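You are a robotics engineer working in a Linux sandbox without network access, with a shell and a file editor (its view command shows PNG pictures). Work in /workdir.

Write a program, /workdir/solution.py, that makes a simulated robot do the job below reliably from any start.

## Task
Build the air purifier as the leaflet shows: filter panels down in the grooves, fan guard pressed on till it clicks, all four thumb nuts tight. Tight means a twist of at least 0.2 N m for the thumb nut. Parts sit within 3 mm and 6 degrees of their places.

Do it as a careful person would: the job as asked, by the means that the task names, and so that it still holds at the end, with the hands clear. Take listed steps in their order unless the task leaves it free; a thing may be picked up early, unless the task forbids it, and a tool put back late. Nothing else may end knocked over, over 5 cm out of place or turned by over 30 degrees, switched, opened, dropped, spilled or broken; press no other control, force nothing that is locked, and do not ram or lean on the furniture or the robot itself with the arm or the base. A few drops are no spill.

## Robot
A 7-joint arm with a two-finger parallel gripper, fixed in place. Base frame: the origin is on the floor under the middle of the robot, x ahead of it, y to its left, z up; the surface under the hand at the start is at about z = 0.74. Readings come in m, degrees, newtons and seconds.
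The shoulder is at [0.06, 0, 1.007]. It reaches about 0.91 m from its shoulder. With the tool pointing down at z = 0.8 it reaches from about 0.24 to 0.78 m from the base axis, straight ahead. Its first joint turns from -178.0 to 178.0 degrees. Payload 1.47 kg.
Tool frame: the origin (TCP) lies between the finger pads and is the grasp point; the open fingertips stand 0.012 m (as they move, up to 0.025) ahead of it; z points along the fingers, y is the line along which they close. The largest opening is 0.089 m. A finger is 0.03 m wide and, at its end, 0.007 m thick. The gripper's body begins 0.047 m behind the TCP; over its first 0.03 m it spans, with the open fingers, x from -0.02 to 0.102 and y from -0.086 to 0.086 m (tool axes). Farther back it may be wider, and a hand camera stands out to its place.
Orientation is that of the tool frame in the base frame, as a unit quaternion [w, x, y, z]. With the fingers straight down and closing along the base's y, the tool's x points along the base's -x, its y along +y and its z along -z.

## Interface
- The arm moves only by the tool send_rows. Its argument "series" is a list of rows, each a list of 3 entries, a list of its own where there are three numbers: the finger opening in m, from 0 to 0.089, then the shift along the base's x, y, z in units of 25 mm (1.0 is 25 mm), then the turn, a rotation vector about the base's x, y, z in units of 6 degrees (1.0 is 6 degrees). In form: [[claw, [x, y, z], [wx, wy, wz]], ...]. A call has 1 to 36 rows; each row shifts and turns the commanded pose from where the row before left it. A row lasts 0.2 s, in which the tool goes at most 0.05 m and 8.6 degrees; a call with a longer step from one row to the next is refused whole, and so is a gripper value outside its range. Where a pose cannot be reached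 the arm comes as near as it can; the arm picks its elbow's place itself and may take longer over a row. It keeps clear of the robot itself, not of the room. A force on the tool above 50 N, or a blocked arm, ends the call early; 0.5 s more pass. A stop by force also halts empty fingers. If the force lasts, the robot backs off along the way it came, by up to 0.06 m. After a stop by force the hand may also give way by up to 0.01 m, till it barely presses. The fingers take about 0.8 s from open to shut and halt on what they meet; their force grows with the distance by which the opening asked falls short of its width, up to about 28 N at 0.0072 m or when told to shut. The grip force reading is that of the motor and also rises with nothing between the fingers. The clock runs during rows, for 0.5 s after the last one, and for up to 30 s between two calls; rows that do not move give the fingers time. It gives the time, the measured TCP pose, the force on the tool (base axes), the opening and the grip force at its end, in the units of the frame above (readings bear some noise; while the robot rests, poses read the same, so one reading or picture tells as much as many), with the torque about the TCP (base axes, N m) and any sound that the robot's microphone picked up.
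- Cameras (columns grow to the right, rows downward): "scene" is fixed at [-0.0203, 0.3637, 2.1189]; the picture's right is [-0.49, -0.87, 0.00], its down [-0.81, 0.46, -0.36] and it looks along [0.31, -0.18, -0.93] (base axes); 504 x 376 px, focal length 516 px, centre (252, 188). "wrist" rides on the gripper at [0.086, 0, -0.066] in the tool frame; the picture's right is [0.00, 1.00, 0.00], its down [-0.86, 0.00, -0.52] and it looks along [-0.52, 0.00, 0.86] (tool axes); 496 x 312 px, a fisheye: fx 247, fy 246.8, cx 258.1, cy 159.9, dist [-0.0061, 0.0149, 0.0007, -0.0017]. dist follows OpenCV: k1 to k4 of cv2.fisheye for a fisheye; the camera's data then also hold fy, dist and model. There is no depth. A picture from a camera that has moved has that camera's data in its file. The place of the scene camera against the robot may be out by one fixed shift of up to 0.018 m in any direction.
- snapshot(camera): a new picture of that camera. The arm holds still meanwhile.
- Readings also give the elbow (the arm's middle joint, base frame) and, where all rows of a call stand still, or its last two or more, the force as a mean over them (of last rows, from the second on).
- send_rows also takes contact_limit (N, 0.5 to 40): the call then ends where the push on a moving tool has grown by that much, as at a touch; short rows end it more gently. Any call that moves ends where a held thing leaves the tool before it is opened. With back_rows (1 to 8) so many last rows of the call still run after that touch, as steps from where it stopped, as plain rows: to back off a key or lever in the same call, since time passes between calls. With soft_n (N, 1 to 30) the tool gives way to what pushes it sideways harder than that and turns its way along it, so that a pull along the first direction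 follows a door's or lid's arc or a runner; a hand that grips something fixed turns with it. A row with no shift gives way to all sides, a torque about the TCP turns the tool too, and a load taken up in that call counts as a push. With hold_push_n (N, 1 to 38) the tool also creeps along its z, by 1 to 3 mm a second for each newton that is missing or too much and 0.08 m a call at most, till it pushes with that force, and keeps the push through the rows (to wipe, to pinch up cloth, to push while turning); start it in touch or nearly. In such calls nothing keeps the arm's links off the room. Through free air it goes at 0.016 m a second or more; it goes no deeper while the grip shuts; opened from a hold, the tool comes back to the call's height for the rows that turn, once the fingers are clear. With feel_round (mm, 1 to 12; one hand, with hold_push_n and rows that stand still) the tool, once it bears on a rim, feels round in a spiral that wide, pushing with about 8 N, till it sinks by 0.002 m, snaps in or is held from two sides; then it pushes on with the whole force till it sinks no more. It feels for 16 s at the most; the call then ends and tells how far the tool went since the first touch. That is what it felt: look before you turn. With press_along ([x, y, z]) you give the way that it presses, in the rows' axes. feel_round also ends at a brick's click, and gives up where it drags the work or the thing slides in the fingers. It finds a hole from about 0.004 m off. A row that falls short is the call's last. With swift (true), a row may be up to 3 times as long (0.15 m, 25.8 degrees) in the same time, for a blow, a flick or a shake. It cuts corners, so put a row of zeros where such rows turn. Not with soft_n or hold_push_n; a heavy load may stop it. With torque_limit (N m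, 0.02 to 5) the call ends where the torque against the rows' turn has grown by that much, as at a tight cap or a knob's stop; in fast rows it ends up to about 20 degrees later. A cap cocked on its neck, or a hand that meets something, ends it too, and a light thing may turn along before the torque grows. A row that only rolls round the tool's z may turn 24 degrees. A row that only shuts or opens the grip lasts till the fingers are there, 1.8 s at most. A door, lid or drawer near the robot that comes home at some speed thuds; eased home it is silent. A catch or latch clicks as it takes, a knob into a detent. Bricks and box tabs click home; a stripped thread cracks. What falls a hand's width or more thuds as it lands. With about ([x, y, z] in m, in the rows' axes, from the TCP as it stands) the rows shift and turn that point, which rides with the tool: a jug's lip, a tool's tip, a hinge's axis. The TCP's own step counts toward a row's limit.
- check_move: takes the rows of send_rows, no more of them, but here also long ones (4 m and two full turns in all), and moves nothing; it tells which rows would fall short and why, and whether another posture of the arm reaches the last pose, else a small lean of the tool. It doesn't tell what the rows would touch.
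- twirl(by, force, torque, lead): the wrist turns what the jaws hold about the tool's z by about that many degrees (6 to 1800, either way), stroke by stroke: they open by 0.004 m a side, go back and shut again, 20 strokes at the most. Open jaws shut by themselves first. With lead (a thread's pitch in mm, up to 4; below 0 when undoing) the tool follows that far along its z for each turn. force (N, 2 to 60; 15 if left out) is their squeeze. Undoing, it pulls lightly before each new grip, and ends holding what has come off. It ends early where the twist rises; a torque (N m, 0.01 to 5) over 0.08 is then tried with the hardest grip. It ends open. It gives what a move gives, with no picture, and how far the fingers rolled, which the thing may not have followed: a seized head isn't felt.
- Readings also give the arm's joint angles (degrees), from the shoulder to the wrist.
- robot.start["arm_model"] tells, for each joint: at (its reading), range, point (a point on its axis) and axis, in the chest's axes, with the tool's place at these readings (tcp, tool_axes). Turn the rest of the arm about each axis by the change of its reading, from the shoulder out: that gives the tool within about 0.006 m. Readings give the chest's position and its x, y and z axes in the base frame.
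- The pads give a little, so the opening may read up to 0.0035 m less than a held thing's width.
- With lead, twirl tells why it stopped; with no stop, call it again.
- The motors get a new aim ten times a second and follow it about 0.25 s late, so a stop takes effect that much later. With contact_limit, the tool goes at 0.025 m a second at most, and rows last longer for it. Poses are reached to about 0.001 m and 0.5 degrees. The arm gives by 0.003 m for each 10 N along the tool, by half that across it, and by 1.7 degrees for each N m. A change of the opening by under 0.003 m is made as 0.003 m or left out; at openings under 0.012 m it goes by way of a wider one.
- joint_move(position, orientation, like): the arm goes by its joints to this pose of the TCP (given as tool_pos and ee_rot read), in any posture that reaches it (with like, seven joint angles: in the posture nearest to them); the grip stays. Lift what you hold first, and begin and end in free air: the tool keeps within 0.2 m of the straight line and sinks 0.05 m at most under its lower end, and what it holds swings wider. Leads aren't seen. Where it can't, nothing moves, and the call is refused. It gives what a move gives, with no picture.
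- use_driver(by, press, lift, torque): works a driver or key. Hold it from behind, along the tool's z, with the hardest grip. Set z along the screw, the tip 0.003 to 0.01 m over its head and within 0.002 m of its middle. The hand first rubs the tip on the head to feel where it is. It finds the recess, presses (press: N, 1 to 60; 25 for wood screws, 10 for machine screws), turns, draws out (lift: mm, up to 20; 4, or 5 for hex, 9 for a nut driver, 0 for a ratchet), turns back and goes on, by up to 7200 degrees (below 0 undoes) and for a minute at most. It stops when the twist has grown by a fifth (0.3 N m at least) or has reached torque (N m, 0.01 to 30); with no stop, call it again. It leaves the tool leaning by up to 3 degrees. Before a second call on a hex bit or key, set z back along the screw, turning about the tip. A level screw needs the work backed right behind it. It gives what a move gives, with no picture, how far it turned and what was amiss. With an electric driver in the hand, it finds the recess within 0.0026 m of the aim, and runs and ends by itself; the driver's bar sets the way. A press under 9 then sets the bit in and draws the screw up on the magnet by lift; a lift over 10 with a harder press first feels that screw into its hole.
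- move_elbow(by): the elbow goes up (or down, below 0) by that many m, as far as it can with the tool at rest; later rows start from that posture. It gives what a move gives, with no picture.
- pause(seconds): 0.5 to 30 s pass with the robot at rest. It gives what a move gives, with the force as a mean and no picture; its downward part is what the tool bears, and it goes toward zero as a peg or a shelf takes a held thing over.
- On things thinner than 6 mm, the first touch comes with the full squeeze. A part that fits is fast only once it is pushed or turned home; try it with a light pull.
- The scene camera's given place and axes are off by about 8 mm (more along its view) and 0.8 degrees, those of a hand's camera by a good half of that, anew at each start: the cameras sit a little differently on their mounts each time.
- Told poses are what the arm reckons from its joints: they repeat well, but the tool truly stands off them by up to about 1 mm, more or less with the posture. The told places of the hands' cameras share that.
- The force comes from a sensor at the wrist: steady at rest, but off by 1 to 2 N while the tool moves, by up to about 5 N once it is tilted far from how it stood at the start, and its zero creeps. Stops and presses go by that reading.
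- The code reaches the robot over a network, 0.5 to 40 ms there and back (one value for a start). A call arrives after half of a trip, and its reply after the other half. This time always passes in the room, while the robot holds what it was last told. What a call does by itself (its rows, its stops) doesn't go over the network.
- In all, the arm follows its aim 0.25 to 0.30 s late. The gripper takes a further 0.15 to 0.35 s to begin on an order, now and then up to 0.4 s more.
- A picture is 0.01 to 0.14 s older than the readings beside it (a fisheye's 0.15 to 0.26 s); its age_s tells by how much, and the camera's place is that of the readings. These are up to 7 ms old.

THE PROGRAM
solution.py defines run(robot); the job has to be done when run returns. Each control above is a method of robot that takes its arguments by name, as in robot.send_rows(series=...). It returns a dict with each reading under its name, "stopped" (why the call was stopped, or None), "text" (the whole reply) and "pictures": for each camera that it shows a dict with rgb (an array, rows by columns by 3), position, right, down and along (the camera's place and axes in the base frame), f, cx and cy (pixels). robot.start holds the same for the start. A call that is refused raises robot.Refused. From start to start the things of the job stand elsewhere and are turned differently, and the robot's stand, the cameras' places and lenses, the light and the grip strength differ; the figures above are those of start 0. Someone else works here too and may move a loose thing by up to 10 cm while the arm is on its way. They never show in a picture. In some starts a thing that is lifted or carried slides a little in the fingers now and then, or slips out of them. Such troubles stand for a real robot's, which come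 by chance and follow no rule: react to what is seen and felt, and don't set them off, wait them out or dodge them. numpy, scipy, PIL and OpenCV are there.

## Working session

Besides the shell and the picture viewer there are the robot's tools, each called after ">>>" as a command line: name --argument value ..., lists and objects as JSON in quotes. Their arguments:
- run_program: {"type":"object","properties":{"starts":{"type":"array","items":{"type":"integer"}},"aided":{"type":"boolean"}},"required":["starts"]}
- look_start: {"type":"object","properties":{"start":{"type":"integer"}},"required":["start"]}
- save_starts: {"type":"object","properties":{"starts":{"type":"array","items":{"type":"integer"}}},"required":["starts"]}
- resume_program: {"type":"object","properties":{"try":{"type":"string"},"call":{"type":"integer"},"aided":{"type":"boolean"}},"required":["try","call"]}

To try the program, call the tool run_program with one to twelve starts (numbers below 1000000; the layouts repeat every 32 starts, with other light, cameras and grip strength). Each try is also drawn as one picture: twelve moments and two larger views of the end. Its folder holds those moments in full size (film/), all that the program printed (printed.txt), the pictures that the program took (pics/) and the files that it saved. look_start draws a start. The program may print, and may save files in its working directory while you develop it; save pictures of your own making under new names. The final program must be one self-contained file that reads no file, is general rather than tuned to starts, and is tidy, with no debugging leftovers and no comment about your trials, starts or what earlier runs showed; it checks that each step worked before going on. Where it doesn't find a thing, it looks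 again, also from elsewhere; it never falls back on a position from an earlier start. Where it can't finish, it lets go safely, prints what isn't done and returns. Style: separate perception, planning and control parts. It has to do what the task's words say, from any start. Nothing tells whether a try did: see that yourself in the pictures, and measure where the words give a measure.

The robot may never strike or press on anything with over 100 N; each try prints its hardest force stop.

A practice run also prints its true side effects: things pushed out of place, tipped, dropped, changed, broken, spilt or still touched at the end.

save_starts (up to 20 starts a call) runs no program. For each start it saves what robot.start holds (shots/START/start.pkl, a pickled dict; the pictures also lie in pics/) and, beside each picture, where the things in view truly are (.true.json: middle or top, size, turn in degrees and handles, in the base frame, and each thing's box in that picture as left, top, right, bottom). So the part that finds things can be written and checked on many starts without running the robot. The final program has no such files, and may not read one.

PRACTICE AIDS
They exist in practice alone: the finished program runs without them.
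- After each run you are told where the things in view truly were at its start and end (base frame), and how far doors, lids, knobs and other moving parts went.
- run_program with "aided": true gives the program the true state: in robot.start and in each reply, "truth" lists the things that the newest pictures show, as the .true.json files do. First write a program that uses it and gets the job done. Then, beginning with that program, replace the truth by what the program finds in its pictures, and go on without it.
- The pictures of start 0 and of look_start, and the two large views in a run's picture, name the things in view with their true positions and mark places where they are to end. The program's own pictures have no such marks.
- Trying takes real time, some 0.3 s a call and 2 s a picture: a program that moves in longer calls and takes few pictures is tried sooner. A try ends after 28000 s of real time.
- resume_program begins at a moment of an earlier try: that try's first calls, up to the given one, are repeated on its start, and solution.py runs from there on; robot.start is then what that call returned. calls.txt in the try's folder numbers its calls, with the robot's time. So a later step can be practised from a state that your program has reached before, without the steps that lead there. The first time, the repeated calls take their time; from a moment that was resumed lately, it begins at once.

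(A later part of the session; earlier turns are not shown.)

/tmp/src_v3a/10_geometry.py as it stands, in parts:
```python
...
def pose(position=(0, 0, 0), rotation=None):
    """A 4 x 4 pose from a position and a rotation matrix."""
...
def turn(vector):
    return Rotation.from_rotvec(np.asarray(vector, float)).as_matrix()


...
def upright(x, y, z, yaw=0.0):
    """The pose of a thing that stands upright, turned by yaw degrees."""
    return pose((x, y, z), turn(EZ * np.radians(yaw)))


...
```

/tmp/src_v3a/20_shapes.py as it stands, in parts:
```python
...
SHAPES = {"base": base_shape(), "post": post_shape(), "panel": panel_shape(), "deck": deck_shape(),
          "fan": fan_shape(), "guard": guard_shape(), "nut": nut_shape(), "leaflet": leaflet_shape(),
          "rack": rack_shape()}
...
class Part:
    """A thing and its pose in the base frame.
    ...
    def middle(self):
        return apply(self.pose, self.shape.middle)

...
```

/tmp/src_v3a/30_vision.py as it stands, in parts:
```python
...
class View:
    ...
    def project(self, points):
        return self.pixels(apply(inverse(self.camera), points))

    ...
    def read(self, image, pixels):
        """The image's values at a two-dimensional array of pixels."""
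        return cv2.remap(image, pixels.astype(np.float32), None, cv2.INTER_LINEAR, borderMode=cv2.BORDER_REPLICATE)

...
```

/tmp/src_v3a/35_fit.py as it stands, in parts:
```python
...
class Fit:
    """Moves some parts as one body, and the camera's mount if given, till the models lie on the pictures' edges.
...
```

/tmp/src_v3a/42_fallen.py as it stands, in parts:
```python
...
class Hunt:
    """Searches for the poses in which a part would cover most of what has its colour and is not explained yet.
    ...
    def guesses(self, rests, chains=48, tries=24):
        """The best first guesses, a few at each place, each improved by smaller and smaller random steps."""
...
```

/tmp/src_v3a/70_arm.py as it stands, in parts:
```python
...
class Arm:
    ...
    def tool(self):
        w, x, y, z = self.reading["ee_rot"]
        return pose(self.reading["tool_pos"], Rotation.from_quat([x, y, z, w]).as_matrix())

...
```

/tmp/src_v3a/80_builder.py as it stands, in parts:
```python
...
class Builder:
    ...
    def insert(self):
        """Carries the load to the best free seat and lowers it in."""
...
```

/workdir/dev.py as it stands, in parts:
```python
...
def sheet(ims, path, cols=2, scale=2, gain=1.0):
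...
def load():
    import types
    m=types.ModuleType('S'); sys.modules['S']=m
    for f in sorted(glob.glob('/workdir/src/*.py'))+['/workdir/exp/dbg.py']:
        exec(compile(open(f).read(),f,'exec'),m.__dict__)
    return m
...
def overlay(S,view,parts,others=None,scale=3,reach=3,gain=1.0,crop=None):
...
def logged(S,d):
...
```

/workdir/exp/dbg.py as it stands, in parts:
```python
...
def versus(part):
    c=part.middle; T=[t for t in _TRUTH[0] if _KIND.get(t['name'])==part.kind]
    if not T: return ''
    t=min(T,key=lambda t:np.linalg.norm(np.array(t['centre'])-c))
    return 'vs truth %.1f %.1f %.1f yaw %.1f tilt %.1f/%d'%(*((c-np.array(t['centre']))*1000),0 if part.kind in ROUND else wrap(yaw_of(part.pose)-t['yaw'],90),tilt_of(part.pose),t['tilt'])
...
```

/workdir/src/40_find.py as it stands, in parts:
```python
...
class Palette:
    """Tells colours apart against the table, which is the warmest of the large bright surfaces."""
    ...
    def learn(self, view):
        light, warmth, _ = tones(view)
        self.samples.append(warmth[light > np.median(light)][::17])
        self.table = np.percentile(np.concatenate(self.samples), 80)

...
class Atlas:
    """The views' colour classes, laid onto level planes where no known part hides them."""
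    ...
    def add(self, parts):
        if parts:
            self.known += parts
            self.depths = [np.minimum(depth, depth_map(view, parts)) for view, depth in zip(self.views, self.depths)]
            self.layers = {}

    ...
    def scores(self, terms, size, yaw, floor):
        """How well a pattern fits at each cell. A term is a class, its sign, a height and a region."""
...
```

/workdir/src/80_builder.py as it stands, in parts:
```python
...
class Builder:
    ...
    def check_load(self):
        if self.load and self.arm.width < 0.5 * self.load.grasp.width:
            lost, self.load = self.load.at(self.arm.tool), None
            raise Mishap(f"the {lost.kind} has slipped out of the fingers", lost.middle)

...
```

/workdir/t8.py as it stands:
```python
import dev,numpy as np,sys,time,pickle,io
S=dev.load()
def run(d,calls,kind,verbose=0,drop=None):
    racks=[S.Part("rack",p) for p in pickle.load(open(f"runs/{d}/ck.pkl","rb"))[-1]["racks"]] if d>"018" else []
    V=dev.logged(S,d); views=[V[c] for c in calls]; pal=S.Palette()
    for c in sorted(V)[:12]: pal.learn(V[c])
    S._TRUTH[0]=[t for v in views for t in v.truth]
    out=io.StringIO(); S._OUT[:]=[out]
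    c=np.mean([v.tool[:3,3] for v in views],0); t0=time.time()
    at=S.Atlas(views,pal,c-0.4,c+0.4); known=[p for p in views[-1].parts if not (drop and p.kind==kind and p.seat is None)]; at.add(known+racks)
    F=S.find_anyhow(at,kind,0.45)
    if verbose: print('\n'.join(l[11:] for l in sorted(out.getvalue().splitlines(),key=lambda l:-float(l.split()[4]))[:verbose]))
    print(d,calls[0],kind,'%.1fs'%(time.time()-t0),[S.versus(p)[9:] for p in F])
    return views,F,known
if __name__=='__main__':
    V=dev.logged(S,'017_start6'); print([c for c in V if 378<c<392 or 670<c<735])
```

```bash
cd /workdir; for s in 14 15 33 35 36 41; do echo "== $s"; grep -nE "MISHAP|FORCED|still held|in the way|Error|cpu|put down" runs/021_start$s/out.txt | cut -c1-95 | awk '{printf "%s | ", $0} END {print ""}' | sed -E 's/off\[[^]]*\] //g; s/FORCED //g; s/MISHAP /!/g; s/ has slipped out of the fingers/ lost/g; s/ z[0-9.]+ F[^|]*//g' | cut -c1-1500; done
```

```text
== 14
55:DROP post 8 27 [400.9 518.6 793.6] | 57:!the post lost | 154:DROP post 9 28 [484.3 561.3 831.8] | 156:!the post lost | 272: put down #136 t318| 360: put down #182 t438| 423: put down #207 t503| 572:!the fingers did not find the panel | 739:DROP fan 19 33 [426.5 99.0 899.5] | 742:!the fan lost | 853:!there is no fan where there seemed to be one | 969:!no fan was found | 1080:!there is no fan where there seemed to be one | 1212:!there is no fan where there seemed to be one | 1327:!no fan was found | 1388:!no fan was found | 1441:!no fan was found | 1504:!no fan was found | 1579:!there is no fan where there seemed to be one | 1692:!no fan was found | 1757:!no fan was found | 1758:cpu 233.87 | 
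== 15
62:DROP post 20 35 [428.3 187.8 862.7] | 65:!the post lost | 156:DROP post 23 31 [339.7 135.9 898.2] | 159:!the post lost | 342: put down #129 t307| 475: put down #180 t430| 619:!the fingers did not find the deck | 718:DROP fan 9 23 [522.3 42.4 871.4] | 721:!the fan lost | 799:DROP guard 5 33 [318.8 -244.5 771.9] | 801:!the guard lost | 901:DROP nut 22 50 [524.8 -13.3 856.3] | 904:!the nut lost | 927:DROP nut 8 39 [470.3 -325.0 782.3] | 929:!the nut lost | 1018: put down #484 t1070| 1027:DROP nut 16 34 [394.9 -149.3 790.9] | 1029:!the nut lost | 1129:!the nut does not sit in its place | 1264: put down #562 t1260| 1468: put down #661 t1786| 1593: put down #721 t2082| 1662:cpu 256.08 | 
== 33
62:DROP post 21 29 [484.8 102.7 897.9] | 65:!the post lost | 202:DROP post 31 44 [582.4 193.3 867.6] | 205:!the post lost | 387: put down #142 t364| 449: put down #164 t415| 580: put down #215 t543| 641: put down #237 t593| 849:DROP deck 10 22 [545.5 -97.3 884.0] | 851:!the deck lost | 978:DROP fan 5 23 [376.3 -78.5 833.9] | 981:!the fan lost | 1067:DROP guard 13 31 [453.8 -97.7 797.4] | 1069:!the guard lost | 1174:DROP nut 10 46 [476.5 -283.2 782.0] | 1176:!the nut lost | 1219:DROP nut 26 32 [584.4 -13.8 901.3] | 1222:!the nut lost | 1299: put down #594 t1317| 1310:DROP nut 27 48 [554.8 -16.4 886.6] | 1313:!the nut lost | 1432: put down #688 t1718| 1579:!the fingers did not close on the nut | 1703:!there is no nut where there seemed to be one | 1785: put down #802 t2161| 1928: put down #866 t2454| 1982: put down #889 t2510| 2059:cpu 344.46 | 
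== 35
63:DROP post 20 31 [420.0 188.4 898.7] | 66:!the post lost | 149:DROP post 19 34 [523.6 181.1 862.6] | 152:!the post lost | 331: put down #130 t310| 522:!no post can be reached | 598:!no post can be reached | 676:!no post can be reached | 754:!no post can be reached | 832:!no post can be reached | 909:!no post can be reached | 986:!no post can be reached | 1063:!no post can be reached | 1140:!no post can be reached | 1216:!no post can be reached | 1292:!no post can be reached | 1370:!no post can be reached | 1448:!no post can be reached | 1471:cpu 331.40 | 
== 36
64:DROP post 15 40 [600.0 195.6 763.4] | 65:still held | 67:!the post lost | 157:DROP post 18 35 [523.1 197.8 867.8] | 159:!the post lost | 349:!the fingers did not close on the post | 507: put down #218 t516| 702:!the fingers did not find the guard | 796:DROP nut 27 42 [480.0 -92.9 897.1] | 799:!the nut lost | 889:DROP nut 47 48 [390.4 89.1 914.1] | 891:!the nut lost | 940:!the fingers did not find the nut | 1037:!the fingers did not get round the nut | 1097: put down #566 t1518| 1225: put down #626 t1807| 1279: put down #648 t1860| 1354:cpu 191.09 | 
== 41
56:DROP post 31 33 [551.0 40.1 898.2] | 59:!the post lost | 212:DROP post 29 35 [465.1 61.3 898.1] | 215:!the post lost | 398: put down #155 t378| 591:DROP guard 21 31 [465.1 -78.0 909.6] | 594:!the guard lost | 699:DROP nut 42 48 [441.0 117.8 936.2] | 701:!the nut lost | 845: put down #388 t856| 853:!the fingers did not close on the nut | 1032:DROP nut 6 10 [623.6 -330.1 764.0] | 1034:!the nut lost | 1121:DROP nut 4 10 [615.7 -394.6 759.7] | 1123:!the nut lost | 1251: put down #593 t1712| 1324:cpu 180.09 | 
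```

```bash
cd /workdir && sed -n '742,855p' runs/021_start14/out.txt | grep -vE "^ go|assembly|confirm" | awk '/anyhow/{if($5>0.42)print;next}{print}' | cut -c1-130 | tail -30; python - <<'EOF'
import dev,numpy as np
S=dev.load(); V=dev.logged(S,'021_start14'); ks=sorted(V)
import re
L=open('runs/021_start14/out.txt').read().splitlines()
c=[int(re.search(r'#(\d+)',l)[1]) for l in L[740:853] if l.startswith(' go')]; print(c)
k=[x for x in ks if c[0]<x<=c[-1]+2]; print(k)
print([t for t in V[k[-1]].truth if t['name']=='fan unit'])
dev.sheet([V[x].rgb for x in k[-4:]],'o.png',cols=2,scale=1.5)
EOF
```

```text
MISHAP the fan has slipped out of the fingers
    fan 0.37 0.31 [345.5 -25.3 740.0]
    fan 0.09 0.05 [268.1 174.5 740.0]
    fan 0.09 0.08 [266.4 144.0 740.0]
    fan 0.06 0.07 [269.7 81.8 740.0]
  sits fan 0.42 221 [-0.3 -0.8 3.7 -0.0 0.0 0.0] vs truth 108.7 244.5 129.3 yaw 0.0 tilt 0.0/180
    anyhow fan False 0 0.54 231 [350.0 -22.3 771.0] vs truth -1.0 -0.3 15.0 yaw 0.0 tilt 2.1/180
    anyhow fan False 0 1.00 15 [349.8 -22.3 759.5] vs truth -1.2 -0.3 3.5 yaw 0.0 tilt 175.4/180
STEP fan 383
 elbow [-43.0 -173.1 1226.0] -0.18
   now [-56.1 -16.9 1279.9] [-0.1 0.1 -0.2 0.1 0.0 -0.2]
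    anyhow fan True 0 0.51 230 [350.1 -21.9 770.8] vs truth -0.9 0.1 14.8 yaw 0.0 tilt 2.1/180
    anyhow fan False 0 0.54 244 [350.0 -22.5 769.7] vs truth -1.0 -0.5 13.7 yaw 0.0 tilt 6.0/180
    anyhow fan False 0 0.46 17 [387.7 29.6 923.3] vs truth 36.7 51.6 167.3 yaw 0.0 tilt 89.5/180
 examined fan 0 [350.0 -22.3 771.0] vs truth -1.0 -0.3 15.0 yaw 0.0 tilt 2.1/180
MISHAP there is no fan where there seemed to be one
[374, 375, 378, 380, 382, 384, 386, 388, 391]
[377, 379, 381, 383, 385, 387, 389, 392]
[{'name': 'fan unit', 'centre': [0.351, -0.022, 0.756], 'size': [0.088, 0.088, 0.033], 'yaw': -29.0, 'tilt': 180, 'foot_top_z': [0.74, 0.773]}]
```

View /workdir/o.png

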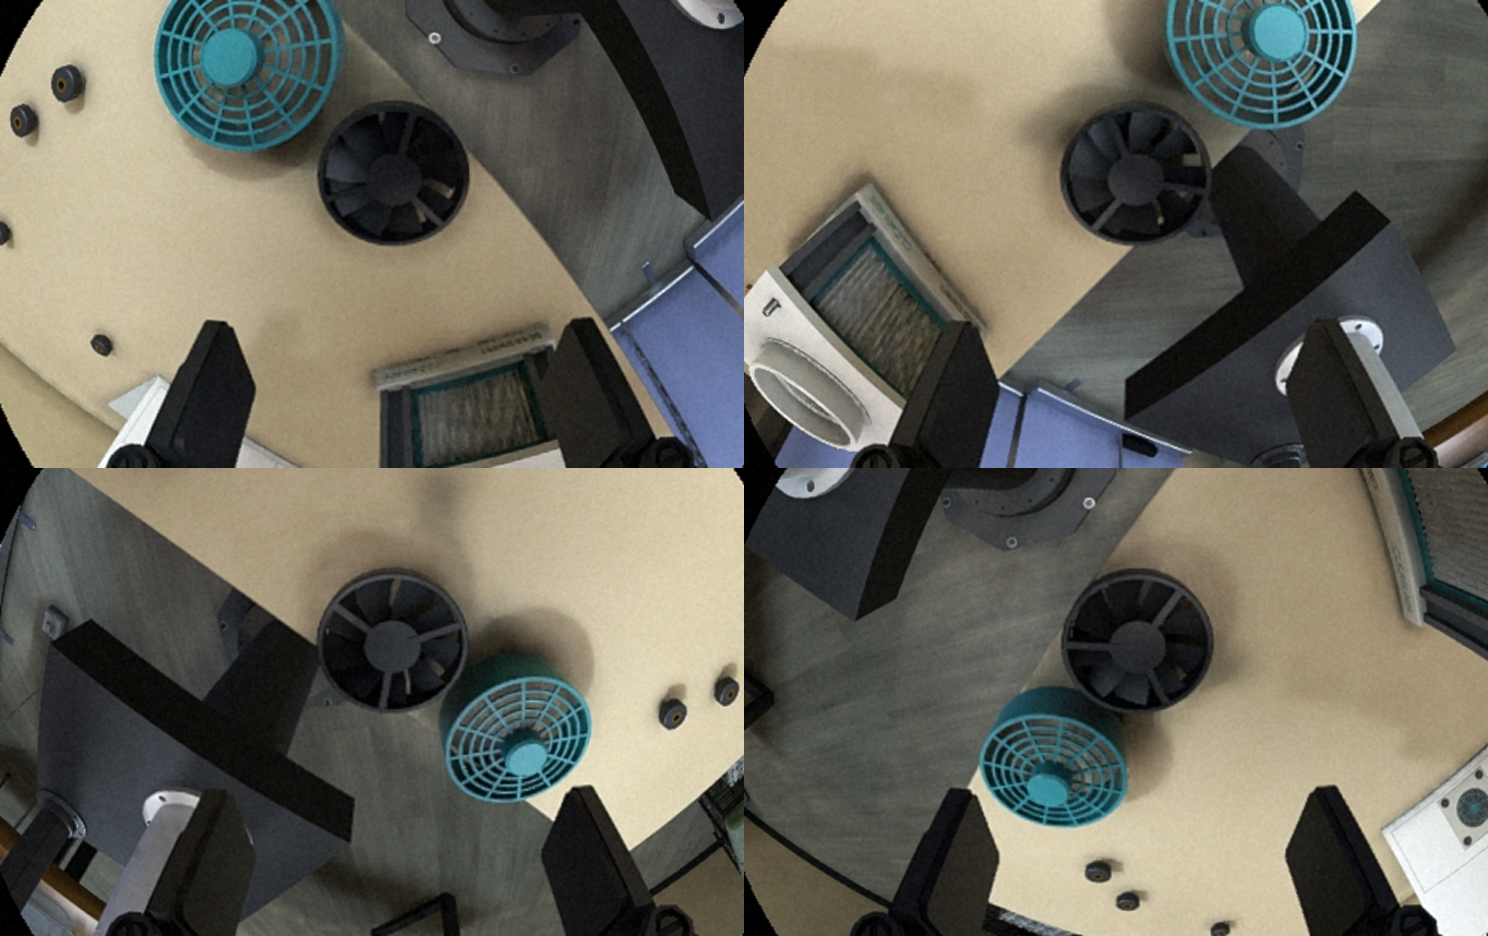

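```bash
cd /workdir && grep -nE "examined|^post |STEP" runs/021_start35/out.txt | sed -n 1,30p | cut -c1-120; python t9.py 021_start35; python - <<'EOF'
import dev,numpy as np
S=dev.load(); V=dev.logged(S,'021_start35'); ks=sorted(V)
v=V[ks[-6]]
for p in v.parts:
    if p.kind in('panel','post') and p.seat is None: print(p.kind,S.versus(p) if S._TRUTH.__setitem__(0,v.truth) is None else 0)
dev.sheet([V[x].rgb for x in ks[-8:-4]],'o.png',cols=2,scale=1.5,gain=1.3)
EOF
```

```text
1:STEP post 0
55:STEP post 34
56:post 0.60 [327.8 347.9 740.0] tilt 0.00 lean [0.0 -0.0 0.0]
141:STEP post 53
142:post 0.61 [536.3 399.5 740.0] tilt 0.00 lean [0.0 -0.0 0.0]
232:STEP post 72
233:post 0.87 [619.0 410.6 740.0] tilt 0.00 lean [0.5 -5.0 0.0]
249:STEP post 91
250:STEP post 91
251:post 1.86 [715.8 356.2 740.0] tilt 0.00 lean [-5.5 -19.2 0.0]
267:STEP post 108
268:STEP post 108
319: examined post 1 [357.5 232.7 755.9] vs truth -0.5 -0.3 -3.1 yaw 0.3 tilt 89.6/90
320:post 14.05 [395.4 208.5 755.5] tilt 89.56 lean [-14.7 -20.2 0.0]
332:STEP post 132
378: examined post 1 [598.2 22.3 785.1] vs truth 0.2 0.3 0.1 yaw 0.4 tilt 0.0/0
379:post 0.60 [598.2 22.3 740.0] tilt 0.00 lean [-0.0 -0.0 0.0]
397:STEP post 163
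398:STEP post 163
471:STEP post 186
520: examined post 1 [302.6 21.0 809.9] vs truth 0.6 0.0 -0.1 yaw 1.2 tilt 0.0/0
521:post inf [302.6 21.0 764.8] tilt 0.00 lean None
545:STEP post 203
596: examined post 1 [302.5 20.7 810.4] vs truth 0.5 -0.3 0.4 yaw 1.2 tilt 0.0/0
597:post inf [302.5 20.7 765.3] tilt 0.00 lean None
621:STEP post 219
674: examined post 1 [302.3 20.8 810.3] vs truth 0.3 -0.2 0.3 yaw 0.9 tilt 0.0/0
675:post inf [302.3 20.8 765.3] tilt 0.00 lean None
699:STEP post 235
752: examined post 1 [302.4 20.7 810.3] vs truth 0.4 -0.3 0.3 yaw 0.9 tilt 0.0/0
load 0.3 {'post': 240, 'panel': 828, 'deck': 48, 'fan': 312, 'guard': 312, 'nut': 312} 2126
021_start35 panel [465. 277. 794.]
   cost 0.6 g0.0 firm True lean 0 cam dn misfit 0 spot [ 0.  0. 77.] tilt 0  0.0s
021_start35 post [303.  21. 811.]
   none 1.4s; blockers [('guard', inf), ('fan', inf), ('deck', inf), ('panel', inf)]
panel vs truth -0.8 0.3 0.4 yaw 0.0 tilt 0.0/0
panel vs truth -0.8 0.7 0.4 yaw -0.0 tilt 0.0/0
panel vs truth -0.8 -0.0 0.4 yaw -0.3 tilt 0.0/0
panel vs truth -7.9 0.4 -0.6 yaw -0.5 tilt 0.0/10
post vs truth 0.6 -0.3 0.6 yaw 0.2 tilt 0.0/0
```

View /workdir/o.png

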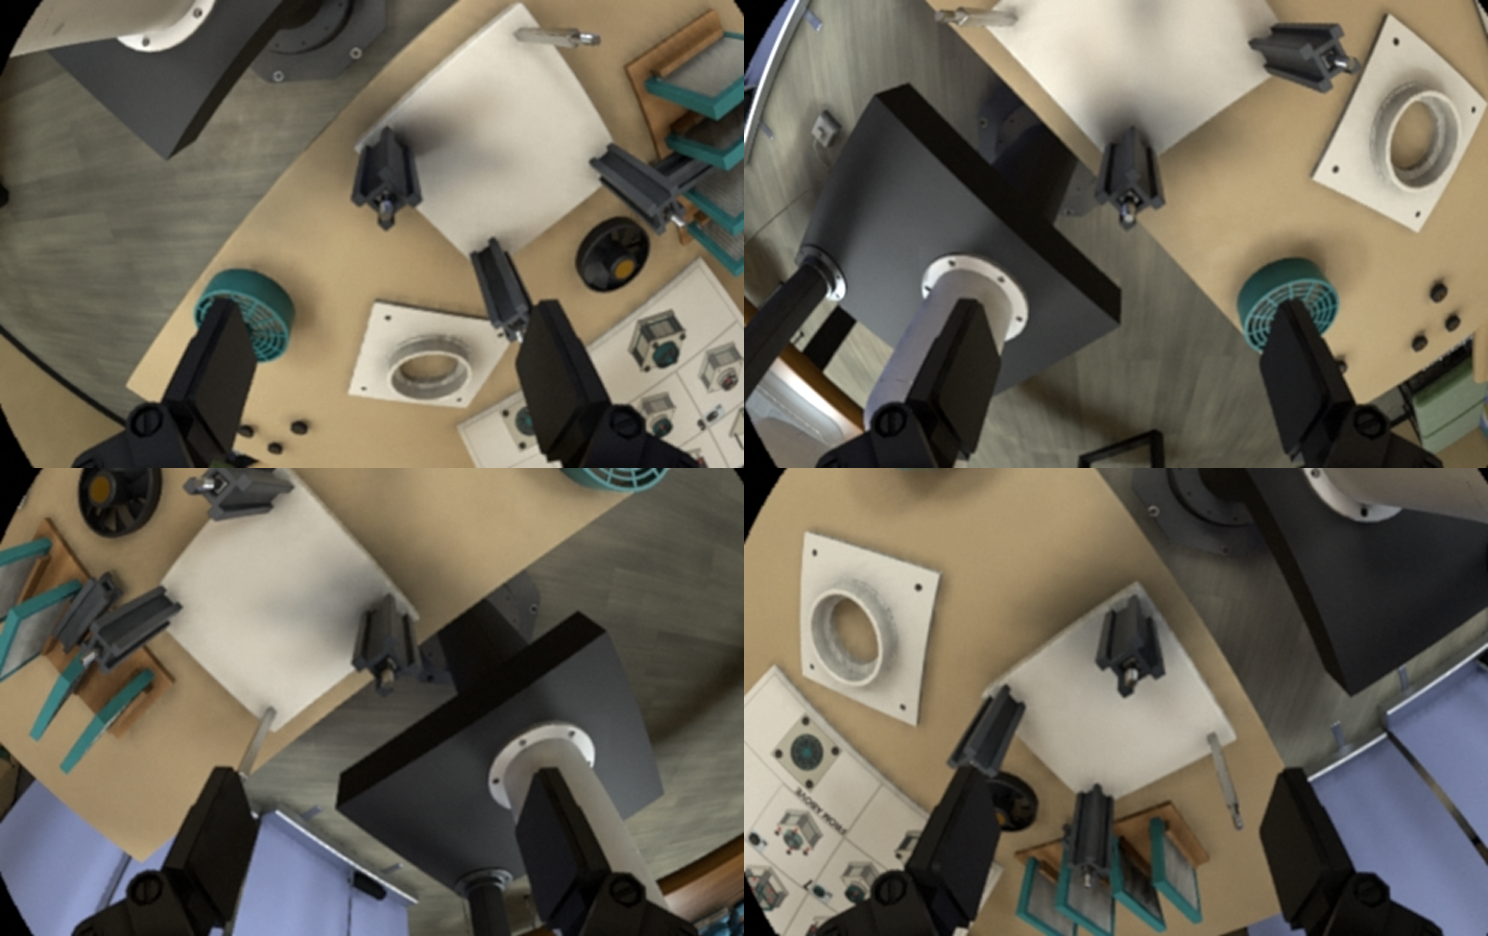

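```bash
cd /workdir && sed -n '398,471p' runs/021_start35/out.txt | grep -vE "^ go|assembly|confirm" | awk '/anyhow/{if($5>0.4)print;next}{print}' | cut -c1-120 | tail -32; echo; sed -n '152,232p' runs/021_start35/out.txt | grep -vE "^ go|assembly" | awk '/anyhow/{if($5>0.4)print;next}{print}' | cut -c1-120 | tail -22
```

```text
STEP post 163
    post 0.12 0.35 [739.3 212.5 740.0]
  sits post 0.22 349 [1.7 -3.1 9.3 0.0 0.0 -0.0] vs truth 3.0 128.8 9.2 yaw 0.3 tilt 0.0/0
    anyhow post True 0 0.41 77 [205.9 39.1 753.7] vs truth -96.1 18.1 -56.3 yaw 1.7 tilt 90.0/0
    anyhow post True 0 0.42 131 [483.0 256.6 795.9] vs truth -20.0 31.6 31.9 yaw 0.2 tilt 0.0/90
    anyhow post False 0 0.52 125 [306.3 87.9 834.3] vs truth 4.3 66.9 24.3 yaw -0.2 tilt 88.3/0
    anyhow post False 0 0.49 119 [306.2 88.1 834.2] vs truth 4.2 67.1 24.2 yaw 0.8 tilt 88.6/0
    anyhow post False 0 0.42 112 [313.9 90.2 841.6] vs truth 11.9 69.2 31.6 yaw -8.1 tilt 82.0/0
found [('base', '-0.4 0.2 -0.4 y'), ('leaflet', ''), ('deck', '-0.5 -0.2 -0.4 '), ('guard', '0.9 -0.2 -0.7 y'), ('panel'
STEP post 186

  confirm panel 0.35 304 [-1.5 -0.5 -0.0 0.0 -0.0 -2.3] vs truth 4.4 -0.4 -0.6 yaw -2.6 tilt 0.0/10
  confirm panel 0.88 230 [-0.3 0.2 0.0 0.0 0.0 -0.4] vs truth -0.9 0.9 0.4 yaw -0.6 tilt 0.0/0
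  confirm panel 0.79 324 [-0.3 -0.7 -0.0 0.0 -0.0 0.4] vs truth -0.8 0.0 0.4 yaw -0.0 tilt 0.0/0
  confirm fan 0.99 317 [0.1 -0.4 -0.0 0.0 -0.0 -0.0] vs truth 0.4 0.4 0.6 yaw 0.0 tilt 0.0/0
  confirm post 0.91 339 [-0.2 -0.5 -0.0 0.0 0.0 0.6] vs truth -0.2 1.2 0.0 yaw 0.1 tilt 0.0/0
  confirm post 0.87 309 [-0.2 0.2 -0.0 0.0 0.0 -1.4] vs truth -1.0 0.6 0.0 yaw -0.8 tilt 0.0/0
  confirm nut 0.64 39 [1.8 0.5 0.0 -0.0 0.0 -0.0] vs truth 2.4 6.3 -0.0 yaw 0.0 tilt 0.0/0
  confirm nut 0.00 0 [0.0 0.0 0.0 0.0 -0.0 0.0] vs truth 1.6 1.1 -0.0 yaw 0.0 tilt 0.0/0
  confirm nut 0.60 63 [1.0 -0.4 0.0 -0.0 0.0 -0.0] vs truth 1.7 6.5 -0.0 yaw 0.0 tilt 0.0/0
  confirm nut 0.00 0 [0.0 0.0 0.0 -0.0 -0.0 -0.0] vs truth 1.2 8.5 -0.0 yaw 0.0 tilt 0.0/0
  confirm post 0.58 240 [-2.2 -3.5 0.0 -0.0 -0.0 0.7] vs truth -1.2 -1.0 -4.5 yaw -3.6 tilt 77.0/90
    panel 0.54 0.50 [465.3 278.2 750.0]
    panel 0.20 0.26 [336.4 -138.4 750.0]
    panel 0.14 0.22 [406.6 -117.3 750.0]
    panel 0.10 0.38 [386.1 -117.4 750.0]
    post 0.10 0.25 [251.3 269.6 740.0]
    post 0.06 0.23 [254.8 181.6 740.0]
  sits post 0.22 357 [3.0 3.6 0.3 -0.0 -0.0 -0.2] vs truth -65.0 -70.8 46.3 yaw 9.2 tilt 0.0/90
  sits post 0.17 314 [-1.7 -1.1 3.3 -0.0 0.0 0.2] vs truth -56.7 -82.3 54.4 yaw 32.6 tilt 0.0/90
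  sits post 0.16 321 [-0.4 0.8 8.9 -0.0 -0.0 0.1] vs truth -56.7 -212.4 60.0 yaw 32.6 tilt 0.0/90
  sits post 0.16 244 [2.9 -1.9 1.6 -0.0 -0.0 -0.0] vs truth -66.4 -208.4 47.7 yaw 9.4 tilt 0.0/90
STEP post 72
```

```bash
cd /workdir && cat > tmp/a4.py <<'EOF'
import sys; sys.path.insert(0,'/workdir')
from t8 import *
V=dev.logged(S,'021_start35'); print([k for k in sorted(V) if 60<k<76],[k for k in sorted(V) if 163<k<187])
views,F,known=run('021_start35',[k for k in sorted(V) if 64<k<73][-4:],'post',6)
T=[t for t in views[0].truth+views[1].truth+views[2].truth if t['name']=='corner post' and abs(t['centre'][0]-0.503)<0.01][:1]; print(T)
p=S.Part('post',S.upright(0.503,0.225,0.764,82)@S.pose((0,0,0),S.turn(S.EY*np.pi/2))@S.pose(-S.SHAPES['post'].middle))
racks=[S.Part("rack",q) for q in pickle.load(open("runs/021_start35/ck.pkl","rb"))[-1]["racks"]]
f=S.Fit([p],views,known+racks,(5,3,2,2),S.AT_REST,S.pose(p.middle)); print(f.agreement,f.agreeing,p.middle)
ims=[]
for v in views:
    c=v.project(p.middle).astype(int); c=np.clip(c,60,[430,250]); ims.append(dev.overlay(S,v,[p],known+racks,4,gain=1.5,crop=(c[0]-60,c[1]-60,c[0]+60,c[1]+60)))
dev.sheet(ims,'o.png',cols=4,scale=0.85)
EOF
python tmp/a4.py
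```

```text
[66, 68, 70, 72, 75] [166, 168, 170, 172, 174, 176, 178, 180, 182, 184, 186]
post False 0 0.36 88 [183.0 3.5 747.8] vs truth -175.0 -229.5 -11.2 yaw 32.9 tilt 105.2/90
post False 0 0.31 75 [201.0 32.1 785.6] vs truth -157.0 -200.9 26.6 yaw 33.1 tilt 86.8/90
post False 0 0.27 66 [189.2 2.8 773.7] vs truth -168.8 -230.2 14.7 yaw -8.0 tilt 93.5/90
post False 0 0.27 66 [200.4 32.7 784.4] vs truth -157.6 -200.3 25.4 yaw 41.5 tilt 93.2/90
post False 0 0.25 59 [195.7 22.1 783.8] vs truth -162.3 -210.9 24.8 yaw 15.0 tilt 104.7/90
post False 0 0.25 60 [195.9 22.3 784.2] vs truth -162.1 -210.7 25.2 yaw 16.1 tilt 105.3/90
021_start35 66 post 6.5s []
[{'name': 'corner post', 'centre': [0.503, 0.225, 0.764], 'size': [0.028, 0.028, 0.09], 'yaw': 80.0, 'tilt': 90, 'foot_top_z': [0.75, 0.778]}]
0.8478964401294499 262 [0.50259698 0.22548413 0.7638079 ]
```

View /workdir/o.png

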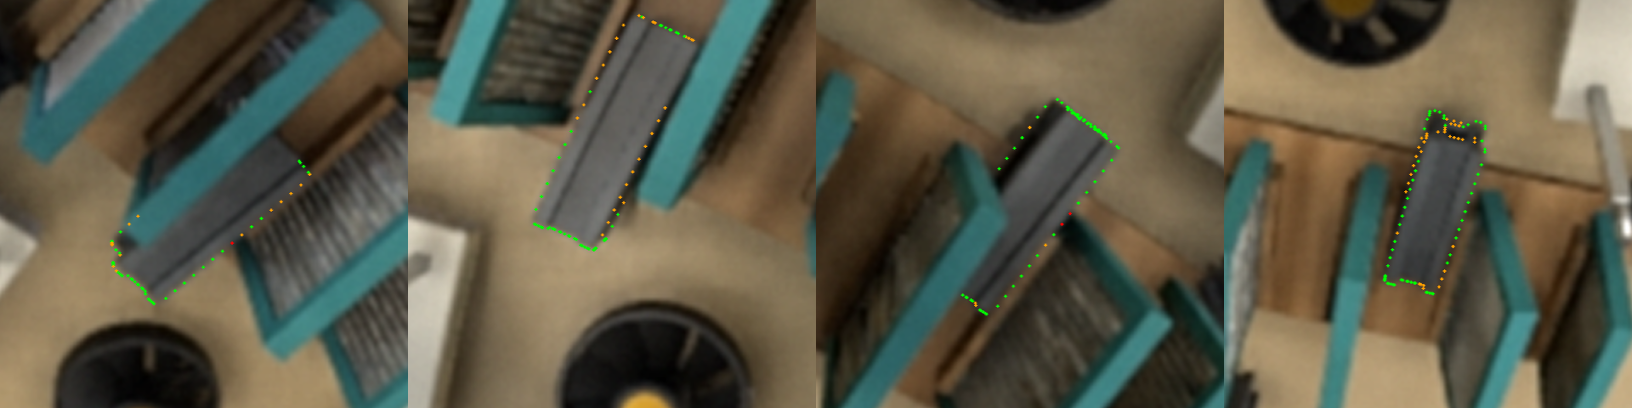

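```bash
cd /workdir && cat >> tmp/a4.py <<'EOF'
pal=S.Palette()
for c in sorted(V)[:12]: pal.learn(V[c])
c=np.mean([v.tool[:3,3] for v in views],0)
at=S.Atlas(views,pal,c-0.4,c+0.4); at.add(known+racks); h=S.Hunt(at,'post')
print('true score',h.scores(p.pose[None,:3,:3],p.middle[None]),[(round(float(h.scores(g.pose[None,:3,:3],g.middle[None])[0]),4),np.round(g.middle*1000)) for g in h.guesses(True)[::8]])
ims=[]
for v,cl,e in list(zip(views,at.classes,h.evidence))[1:3]:
    ims+=[v.rgb,cl[...,[0,1,2]]*255,np.dstack([e+0.4]*3)*255]
dev.sheet(ims,'o.png',cols=3,scale=1.1)
EOF
python tmp/a4.py | tail -1
```

```text
true score [-0.00072161] [(0.0245, array([180.,  15., 754.])), (0.0244, array([177.,  13., 754.])), (0.0244, array([178.,  13., 754.])), (0.0239, array([181.,  32., 754.])), (0.0235, array([182.,  36., 754.])), (0.0174, array([215.,  15., 785.]))]
```

View /workdir/o.png

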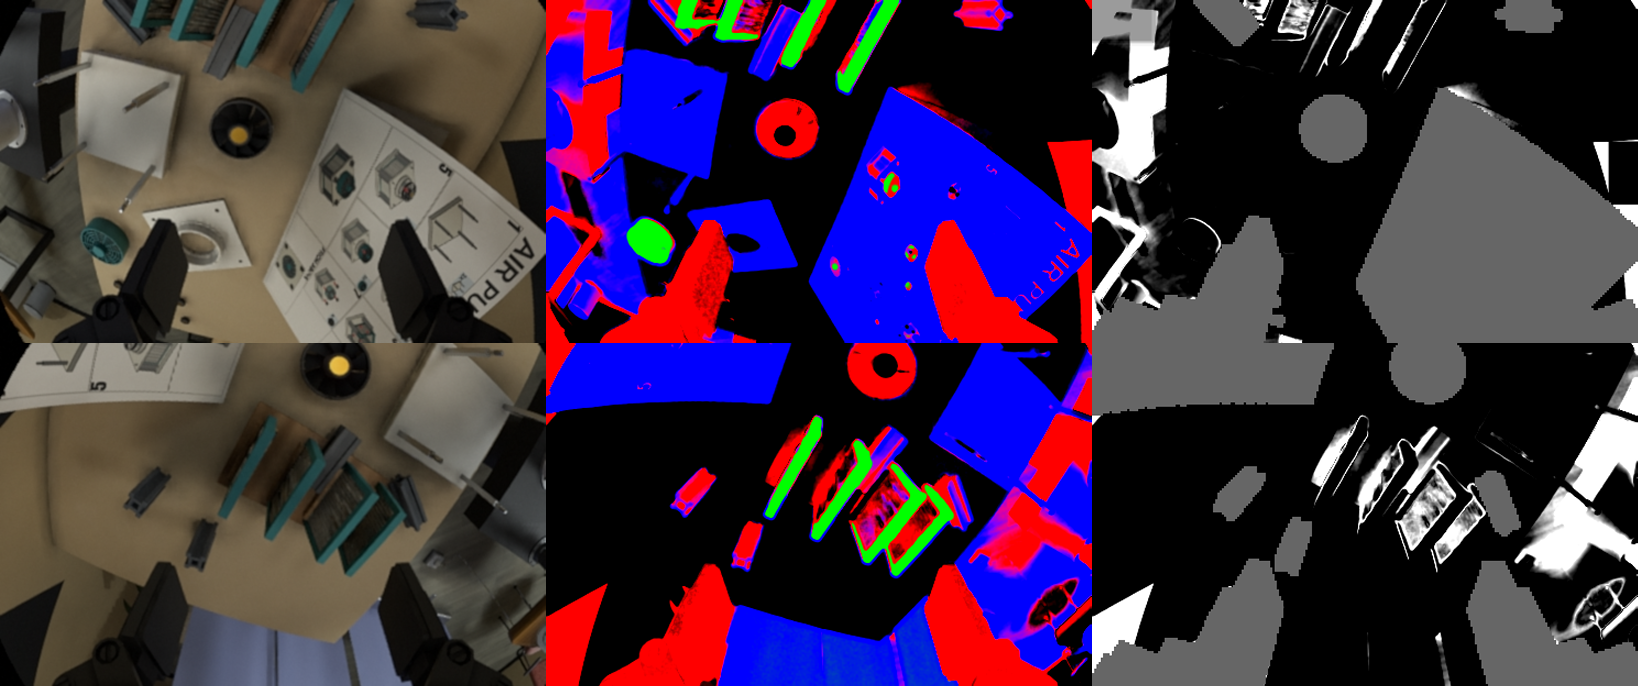

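```bash
cd /workdir && f(){ sed -n "$2p" runs/021_start$1/out.txt | grep -vE "^ go|assembly|anyhow|^    |elbow|now" | cut -c1-135 | tail -$3; echo; }; f 15 1095,1130 12; f 33 1540,1580 7; f 41 800,854 14; f 36 300,350 7; f 36 900,1038 60 | grep -v "confirm [a-z]* 0.[7-9]\|sits" | tail -16
```

```text
  confirm nut 0.86 80 [-0.3 0.3 -0.0 -0.0 -0.0 0.0] vs truth -1.1 1.3 -0.0 yaw 0.0 tilt 0.0/0
 shut #512 t1141 z28.4 off[0.4 -0.5 0.1] F[0.3 -0.0 0.6] w26.5 j[-33 -7 2 27]  
  hold [0.5 -0.9 0.0 0.0 0.0 -0.0] vs truth -1.0 1.4 -0.0 yaw 0.0 tilt 0.0/0
  held 1 0.90 58 [0.0 0.0 -1.1 0.0 -0.0 -0.0] vs truth -2.0 0.3 -1.0 yaw 0.0 tilt 0.2/0
  held 1 0.93 57 [0.0 0.0 0.0 0.0 -0.0 -0.0] vs truth -2.3 0.3 -1.4 yaw 0.0 tilt 0.2/0
 lowered #518 t1151 z160.0 off[-0.7 0.1 0.0] F[0.3 -0.2 0.4] w26.5 j[-12 -14 13 0] stopped in row 6: touch 
  held 1 0.83 60 [-0.0 -0.0 -0.1 -0.0 -0.0 0.0] vs truth -2.0 0.1 -1.1 yaw 0.0 tilt 0.2/0
 height 1.73
  sideways [-3.8 1.4] #522 t1157 z160.7 off[-0.2 0.2 0.7] F[-1.5 1.2 1.2] w26.5 j[-12 -14 13 -1]  
  sits nut 0.25 56 [0.2 0.0 7.4 0.0 0.0 -0.0] vs truth 16.2 -9.5 8.0 yaw 0.0 tilt 0.0/90
  sits nut 0.15 210 [-0.1 0.5 -1.4 -0.0 -0.0 -0.0] vs truth 15.7 -8.6 -0.5 yaw 0.0 tilt 0.0/90
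MISHAP the nut does not sit in its place

 examined nut 1 [648.0 -28.3 750.1] vs truth -0.0 -0.3 -0.9 yaw 0.0 tilt 42.0/42
nut 15.85 [653.1 -26.9 744.1] tilt 42.00 lean [26.0 -15.0 0.0]
  confirm nut 0.90 79 [-0.1 0.4 -0.0 0.0 -0.0 0.1] vs truth -0.2 0.1 -0.9 yaw 0.0 tilt 42.0/42
 down #754 t2029 z32.2 off[-0.1 0.1 -0.0] F[0.1 -0.2 0.1] w52.1 j[-29 35 21 -100]  
  confirm nut 0.91 76 [-0.3 -0.3 -0.0 0.0 -0.0 -0.5] vs truth -0.5 -0.1 -0.9 yaw 0.0 tilt 42.0/42
 shut #756 t2030 z32.2 off[-0.2 0.1 -0.0] F[-0.0 -0.3 0.3] w16.5 j[-29 35 21 -100]  
MISHAP the fingers did not close on the nut

  confirm nut 0.94 52 [-0.4 -0.0 0.0 -0.0 0.0 0.0] vs truth -1.1 0.4 -0.4 yaw 0.0 tilt 180.0/180
 down #381 t828 z151.1 off[-0.2 -0.3 0.4] F[0.4 1.9 -0.3] w39.9 j[55 -32 -35 143]  
  confirm nut 0.85 55 [-0.3 0.1 0.0 0.0 0.0 0.0] vs truth -1.4 0.5 -0.4 yaw 0.0 tilt 180.0/180
 shut #383 t829 z151.1 off[-0.2 -0.3 0.4] F[0.3 1.8 -0.2] w26.0 j[55 -32 -35 143]  
  hold [-0.0 -0.0 -0.4 0.0 -0.1 -0.0] vs truth -1.3 0.0 -0.4 yaw 0.0 tilt 179.9/180
  held 5 0.61 40 [0.0 0.0 0.0 -0.0 -0.0 -0.0] vs truth -0.5 1.1 0.7 yaw 0.0 tilt 90.0/90
 put down #388 t856 z28.9 off[-0.1 -0.4 0.0] F[0.8 0.0 1.9] w26.0 j[0 61 -38 163] stopped in row 15: touch 
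STEP nut 390
nut 6.00 [538.8 -366.6 740.0] tilt 0.00 lean [-0.0 -0.0 0.0]
  confirm nut 0.84 63 [-0.7 -1.7 0.0 0.0 -0.0 -0.0] vs truth 0.1 0.8 0.0 yaw 0.0 tilt 0.0/0
 down #395 t868 z98.5 off[0.0 0.0 0.0] F[0.5 0.4 0.8] w40.5 j[-26 77 -54 176]  
  confirm nut 0.77 75 [-0.2 0.0 0.0 0.0 -0.0 0.0] vs truth -0.0 0.8 0.0 yaw 0.0 tilt 0.0/0
 shut #397 t870 z98.5 off[0.1 0.0 0.0] F[0.4 0.3 0.7] w0.0 j[-25 77 -54 175]  
MISHAP the fingers did not close on the nut

 unwound #144 t351 z342.2 off[0.0 0.0 0.0] F[-0.3 -0.3 0.1] w44.1 j[117 0 -125 0]  
post 0.61 [243.7 242.7 740.0] tilt 0.00 lean [0.0 0.0 -0.0]
  confirm post 0.78 98 [-0.0 2.6 0.0 0.0 -0.0 0.1] vs truth -0.3 1.3 0.0 yaw -0.1 tilt 0.0/0
 down #150 t365 z185.2 off[0.0 0.0 0.0] F[-0.2 -0.3 0.1] w44.1 j[122 118 -133 -37]  
  confirm post 0.69 94 [0.7 0.1 0.0 -0.0 -0.0 -0.5] vs truth 0.4 1.4 0.0 yaw -0.6 tilt 0.0/0
 shut #152 t366 z185.1 off[-0.1 0.2 -0.1] F[-0.2 -0.1 0.2] w0.0 j[122 118 -133 -37]  
MISHAP the fingers did not close on the post

  slide [1.9 -3.9 1.9] #514 t1257 z161.7 off[1.2 -1.2 1.0] F[2.1 -5.0 1.6] w26.9 j[-22 3 17 -3]  
   gave way [1.1 -2.7 2.3]
  slide [0.6 -0.1 0.1] #516 t1259 z160.3 off[0.0 0.2 -0.4] F[0.8 -1.2 -0.2] w26.9 j[-23 3 17 -3]  
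 lowered #517 t1260 z158.0 off[0.1 0.0 0.0] F[0.0 -1.4 0.4] w26.9 j[-23 4 17 -3] stopped in row 3: touch 
  held 1 0.87 52 [-0.0 0.0 0.0 0.0 -0.0 -0.0] vs truth 0.6 -0.3 0.5 yaw 0.0 tilt 0.2/0
 height 0.34
  sideways [-2.5 4.6] #521 t1266 z158.0 off[0.1 0.0 0.0] F[0.2 -1.8 0.2] w26.9 j[-22 4 17 -3]  
STEP nut 524
 twirl 1060.00 7 #527 t1337 z153.7 off[0.0 0.0 0.0] F[0.7 -1.6 -0.1] w40.3 j[-2 4 -4 154]   None
 twirl 900.00 6 #528 t1399 z151.4 off[0.0 0.0 0.0] F[0.8 -1.6 -0.3] w40.3 j[1 4 -6 155]   None
 twirl 205.00 4 #529 t1433 z150.2 off[0.0 0.0 0.0] F[0.6 -1.6 -0.0] w39.9 j[-3 4 -2 9]   the twist at the wrist rose to the torque aske
STEP nut 532
nut 10.07 [681.8 -338.7 740.0] tilt 0.00 lean [5.2 -19.3 0.0]
 down #536 t1446 z44.1 off[0.0 0.1 0.0] F[0.5 -1.0 -0.5] w43.0 j[-32 50 0 -62] stopped in row 4: touch 
MISHAP the fingers did not get round the nut
```

```bash
cd /workdir && cat kin.py | head -50; grep -nE " go |elbow|now|unwound| down |put down|STEP" runs/021_start36/out.txt | awk -F: '$1>225 && $1<400' | cut -c1-125 | sed -E 's/off\[[^]]*\] //; s/F\[[^]]*\] //' | tail -40; sed -n '143,146p' runs/021_start36/calls.txt | cut -c1-400
```

```text
import pickle,glob,numpy as np,dev
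from scipy.optimize import least_squares
S=dev.load()
M=pickle.load(open(sorted(glob.glob('shots/*/start.pkl'))[0],'rb'))['arm_model']
AT=np.array(M['at']);P=np.array(M['point']);A=np.array(M['axis']);LO,HI=np.array(M['range']).T
T0=S.pose(M['tcp'],np.array(M['tool_axes']).T); CH=S.pose((0,0,1.0069))
def fk(q):
    T=np.eye(4); el=None
    for i in range(7):
        if i==3: el=S.apply(CH@T,P[3])
        T=T@S.pose(P[i],S.turn(A[i]*np.radians(q[i]-AT[i])))@S.pose(-P[i])
    return CH@T@T0,el
def ik(tool,elbow,q0):
    def r(q):
        T,e=fk(q); return np.r_[T[:3,3]-tool[:3,3],S.rotvec(T@S.inverse(tool))*0.3,(e-elbow)*0.3]
    s=least_squares(r,q0); return s.x,np.abs(s.fun).max()
if __name__=='__main__':
    V=dev.logged(S,'017_start2'); rng=np.random.default_rng(0); seen=set()
    for _ in range(30):
        q,e=ik(V[316].tool,np.array([.3171,.032,1.154]),rng.uniform(LO,HI))
        k=tuple(np.round(S.wrap(q)).astype(int))
        if e<0.004 and k not in seen: seen.add(k); print(*k,round(e,4))
313:STEP post 117
314: go #118 t284 z339.8 w44.1 j[118 0 -124 0]  
315: unwound #119 t287 z341.8 w44.1 j[118 0 -124 0]  
316:STEP post 119
317: go #120 t288 z341.1 w44.1 j[118 0 -124 0]  
318: unwound #121 t292 z341.5 w44.1 j[117 1 -124 0]  
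320: go #123 t303 z131.2 w44.1 j[159 28 -101 -57]  
322: down #126 t307 z87.2 w44.1 j[148 25 -87 -58]  
326: go #130 t317 z244.8 w28.0 j[128 35 -143 -26]  
335:STEP post 140
336: go #141 t340 z339.8 w44.1 j[118 0 -125 0]  
337: unwound #142 t344 z339.9 w44.1 j[117 0 -125 0]  
338:STEP post 142
339: go #143 t347 z342.0 w44.1 j[117 0 -125 0]  
340: unwound #144 t351 z342.2 w44.1 j[117 0 -125 0]  
342: elbow [-54.1 255.2 903.9] 0.24
343:   now [-54.1 255.2 903.9] [0.0 -0.1 0.1 -0.0 0.0 -0.0]
344: go #147 t363 z188.3 w44.1 j[121 117 -134 -37]  
346: down #150 t365 z185.2 w44.1 j[122 118 -133 -37]  
350: elbow [44.9 297.1 998.0] 0.25
351:   now [-32.0 277.9 1061.0] [-0.2 0.3 0.3 0.2 0.1 -0.0]
352: go #156 t374 z290.4 w43.7 j[115 86 -136 26]  
353: elbow [-45.8 278.2 1019.0] 0.24
354:   now [-45.8 278.2 1019.0] [-0.2 -0.0 0.0 -0.0 -0.1 0.1]
355: go #160 t379 z290.1 w88.9 j[117 95 -137 25]  
356: elbow [-42.9 276.1 1046.0] 0.26
357:   now [-42.9 276.1 1046.0] [0.1 -0.5 0.4 0.0 -0.0 0.2]
358: go #163 t386 z290.6 w88.9 j[117 89 -133 -151]  
359: elbow [-57.9 268.8 959.1] 0.20
360:   now [-57.9 268.8 959.1] [-0.2 0.1 -0.1 -0.1 0.1 -0.0]
361: go #166 t390 z289.9 w88.9 j[118 108 -153 -174]  
375:STEP post 167
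376: elbow [-9.2 287.1 1045.0] 0.16
377:   now [-17.1 284.1 1052.1] [-0.1 0.2 0.1 0.1 0.1 -0.0]
378: go #169 t396 z340.1 w88.9 j[111 89 -143 -50]  
379: unwound #170 t399 z340.1 w88.9 j[73 0 -2 0]  
380: go #171 t406 z199.3 w88.9 j[73 -32 -18 -120]  
381: go #173 t409 z199.6 w88.9 j[56 -31 -3 -43]  
382: go #175 t413 z199.0 w88.9 j[38 -31 13 38]  
383: go #177 t417 z199.0 w88.9 j[19 -35 30 113]  
143 347.1 s send_rows
144 351.2 s joint_move
145 361.9 s send_rows
146 362.7 s send_rows
```

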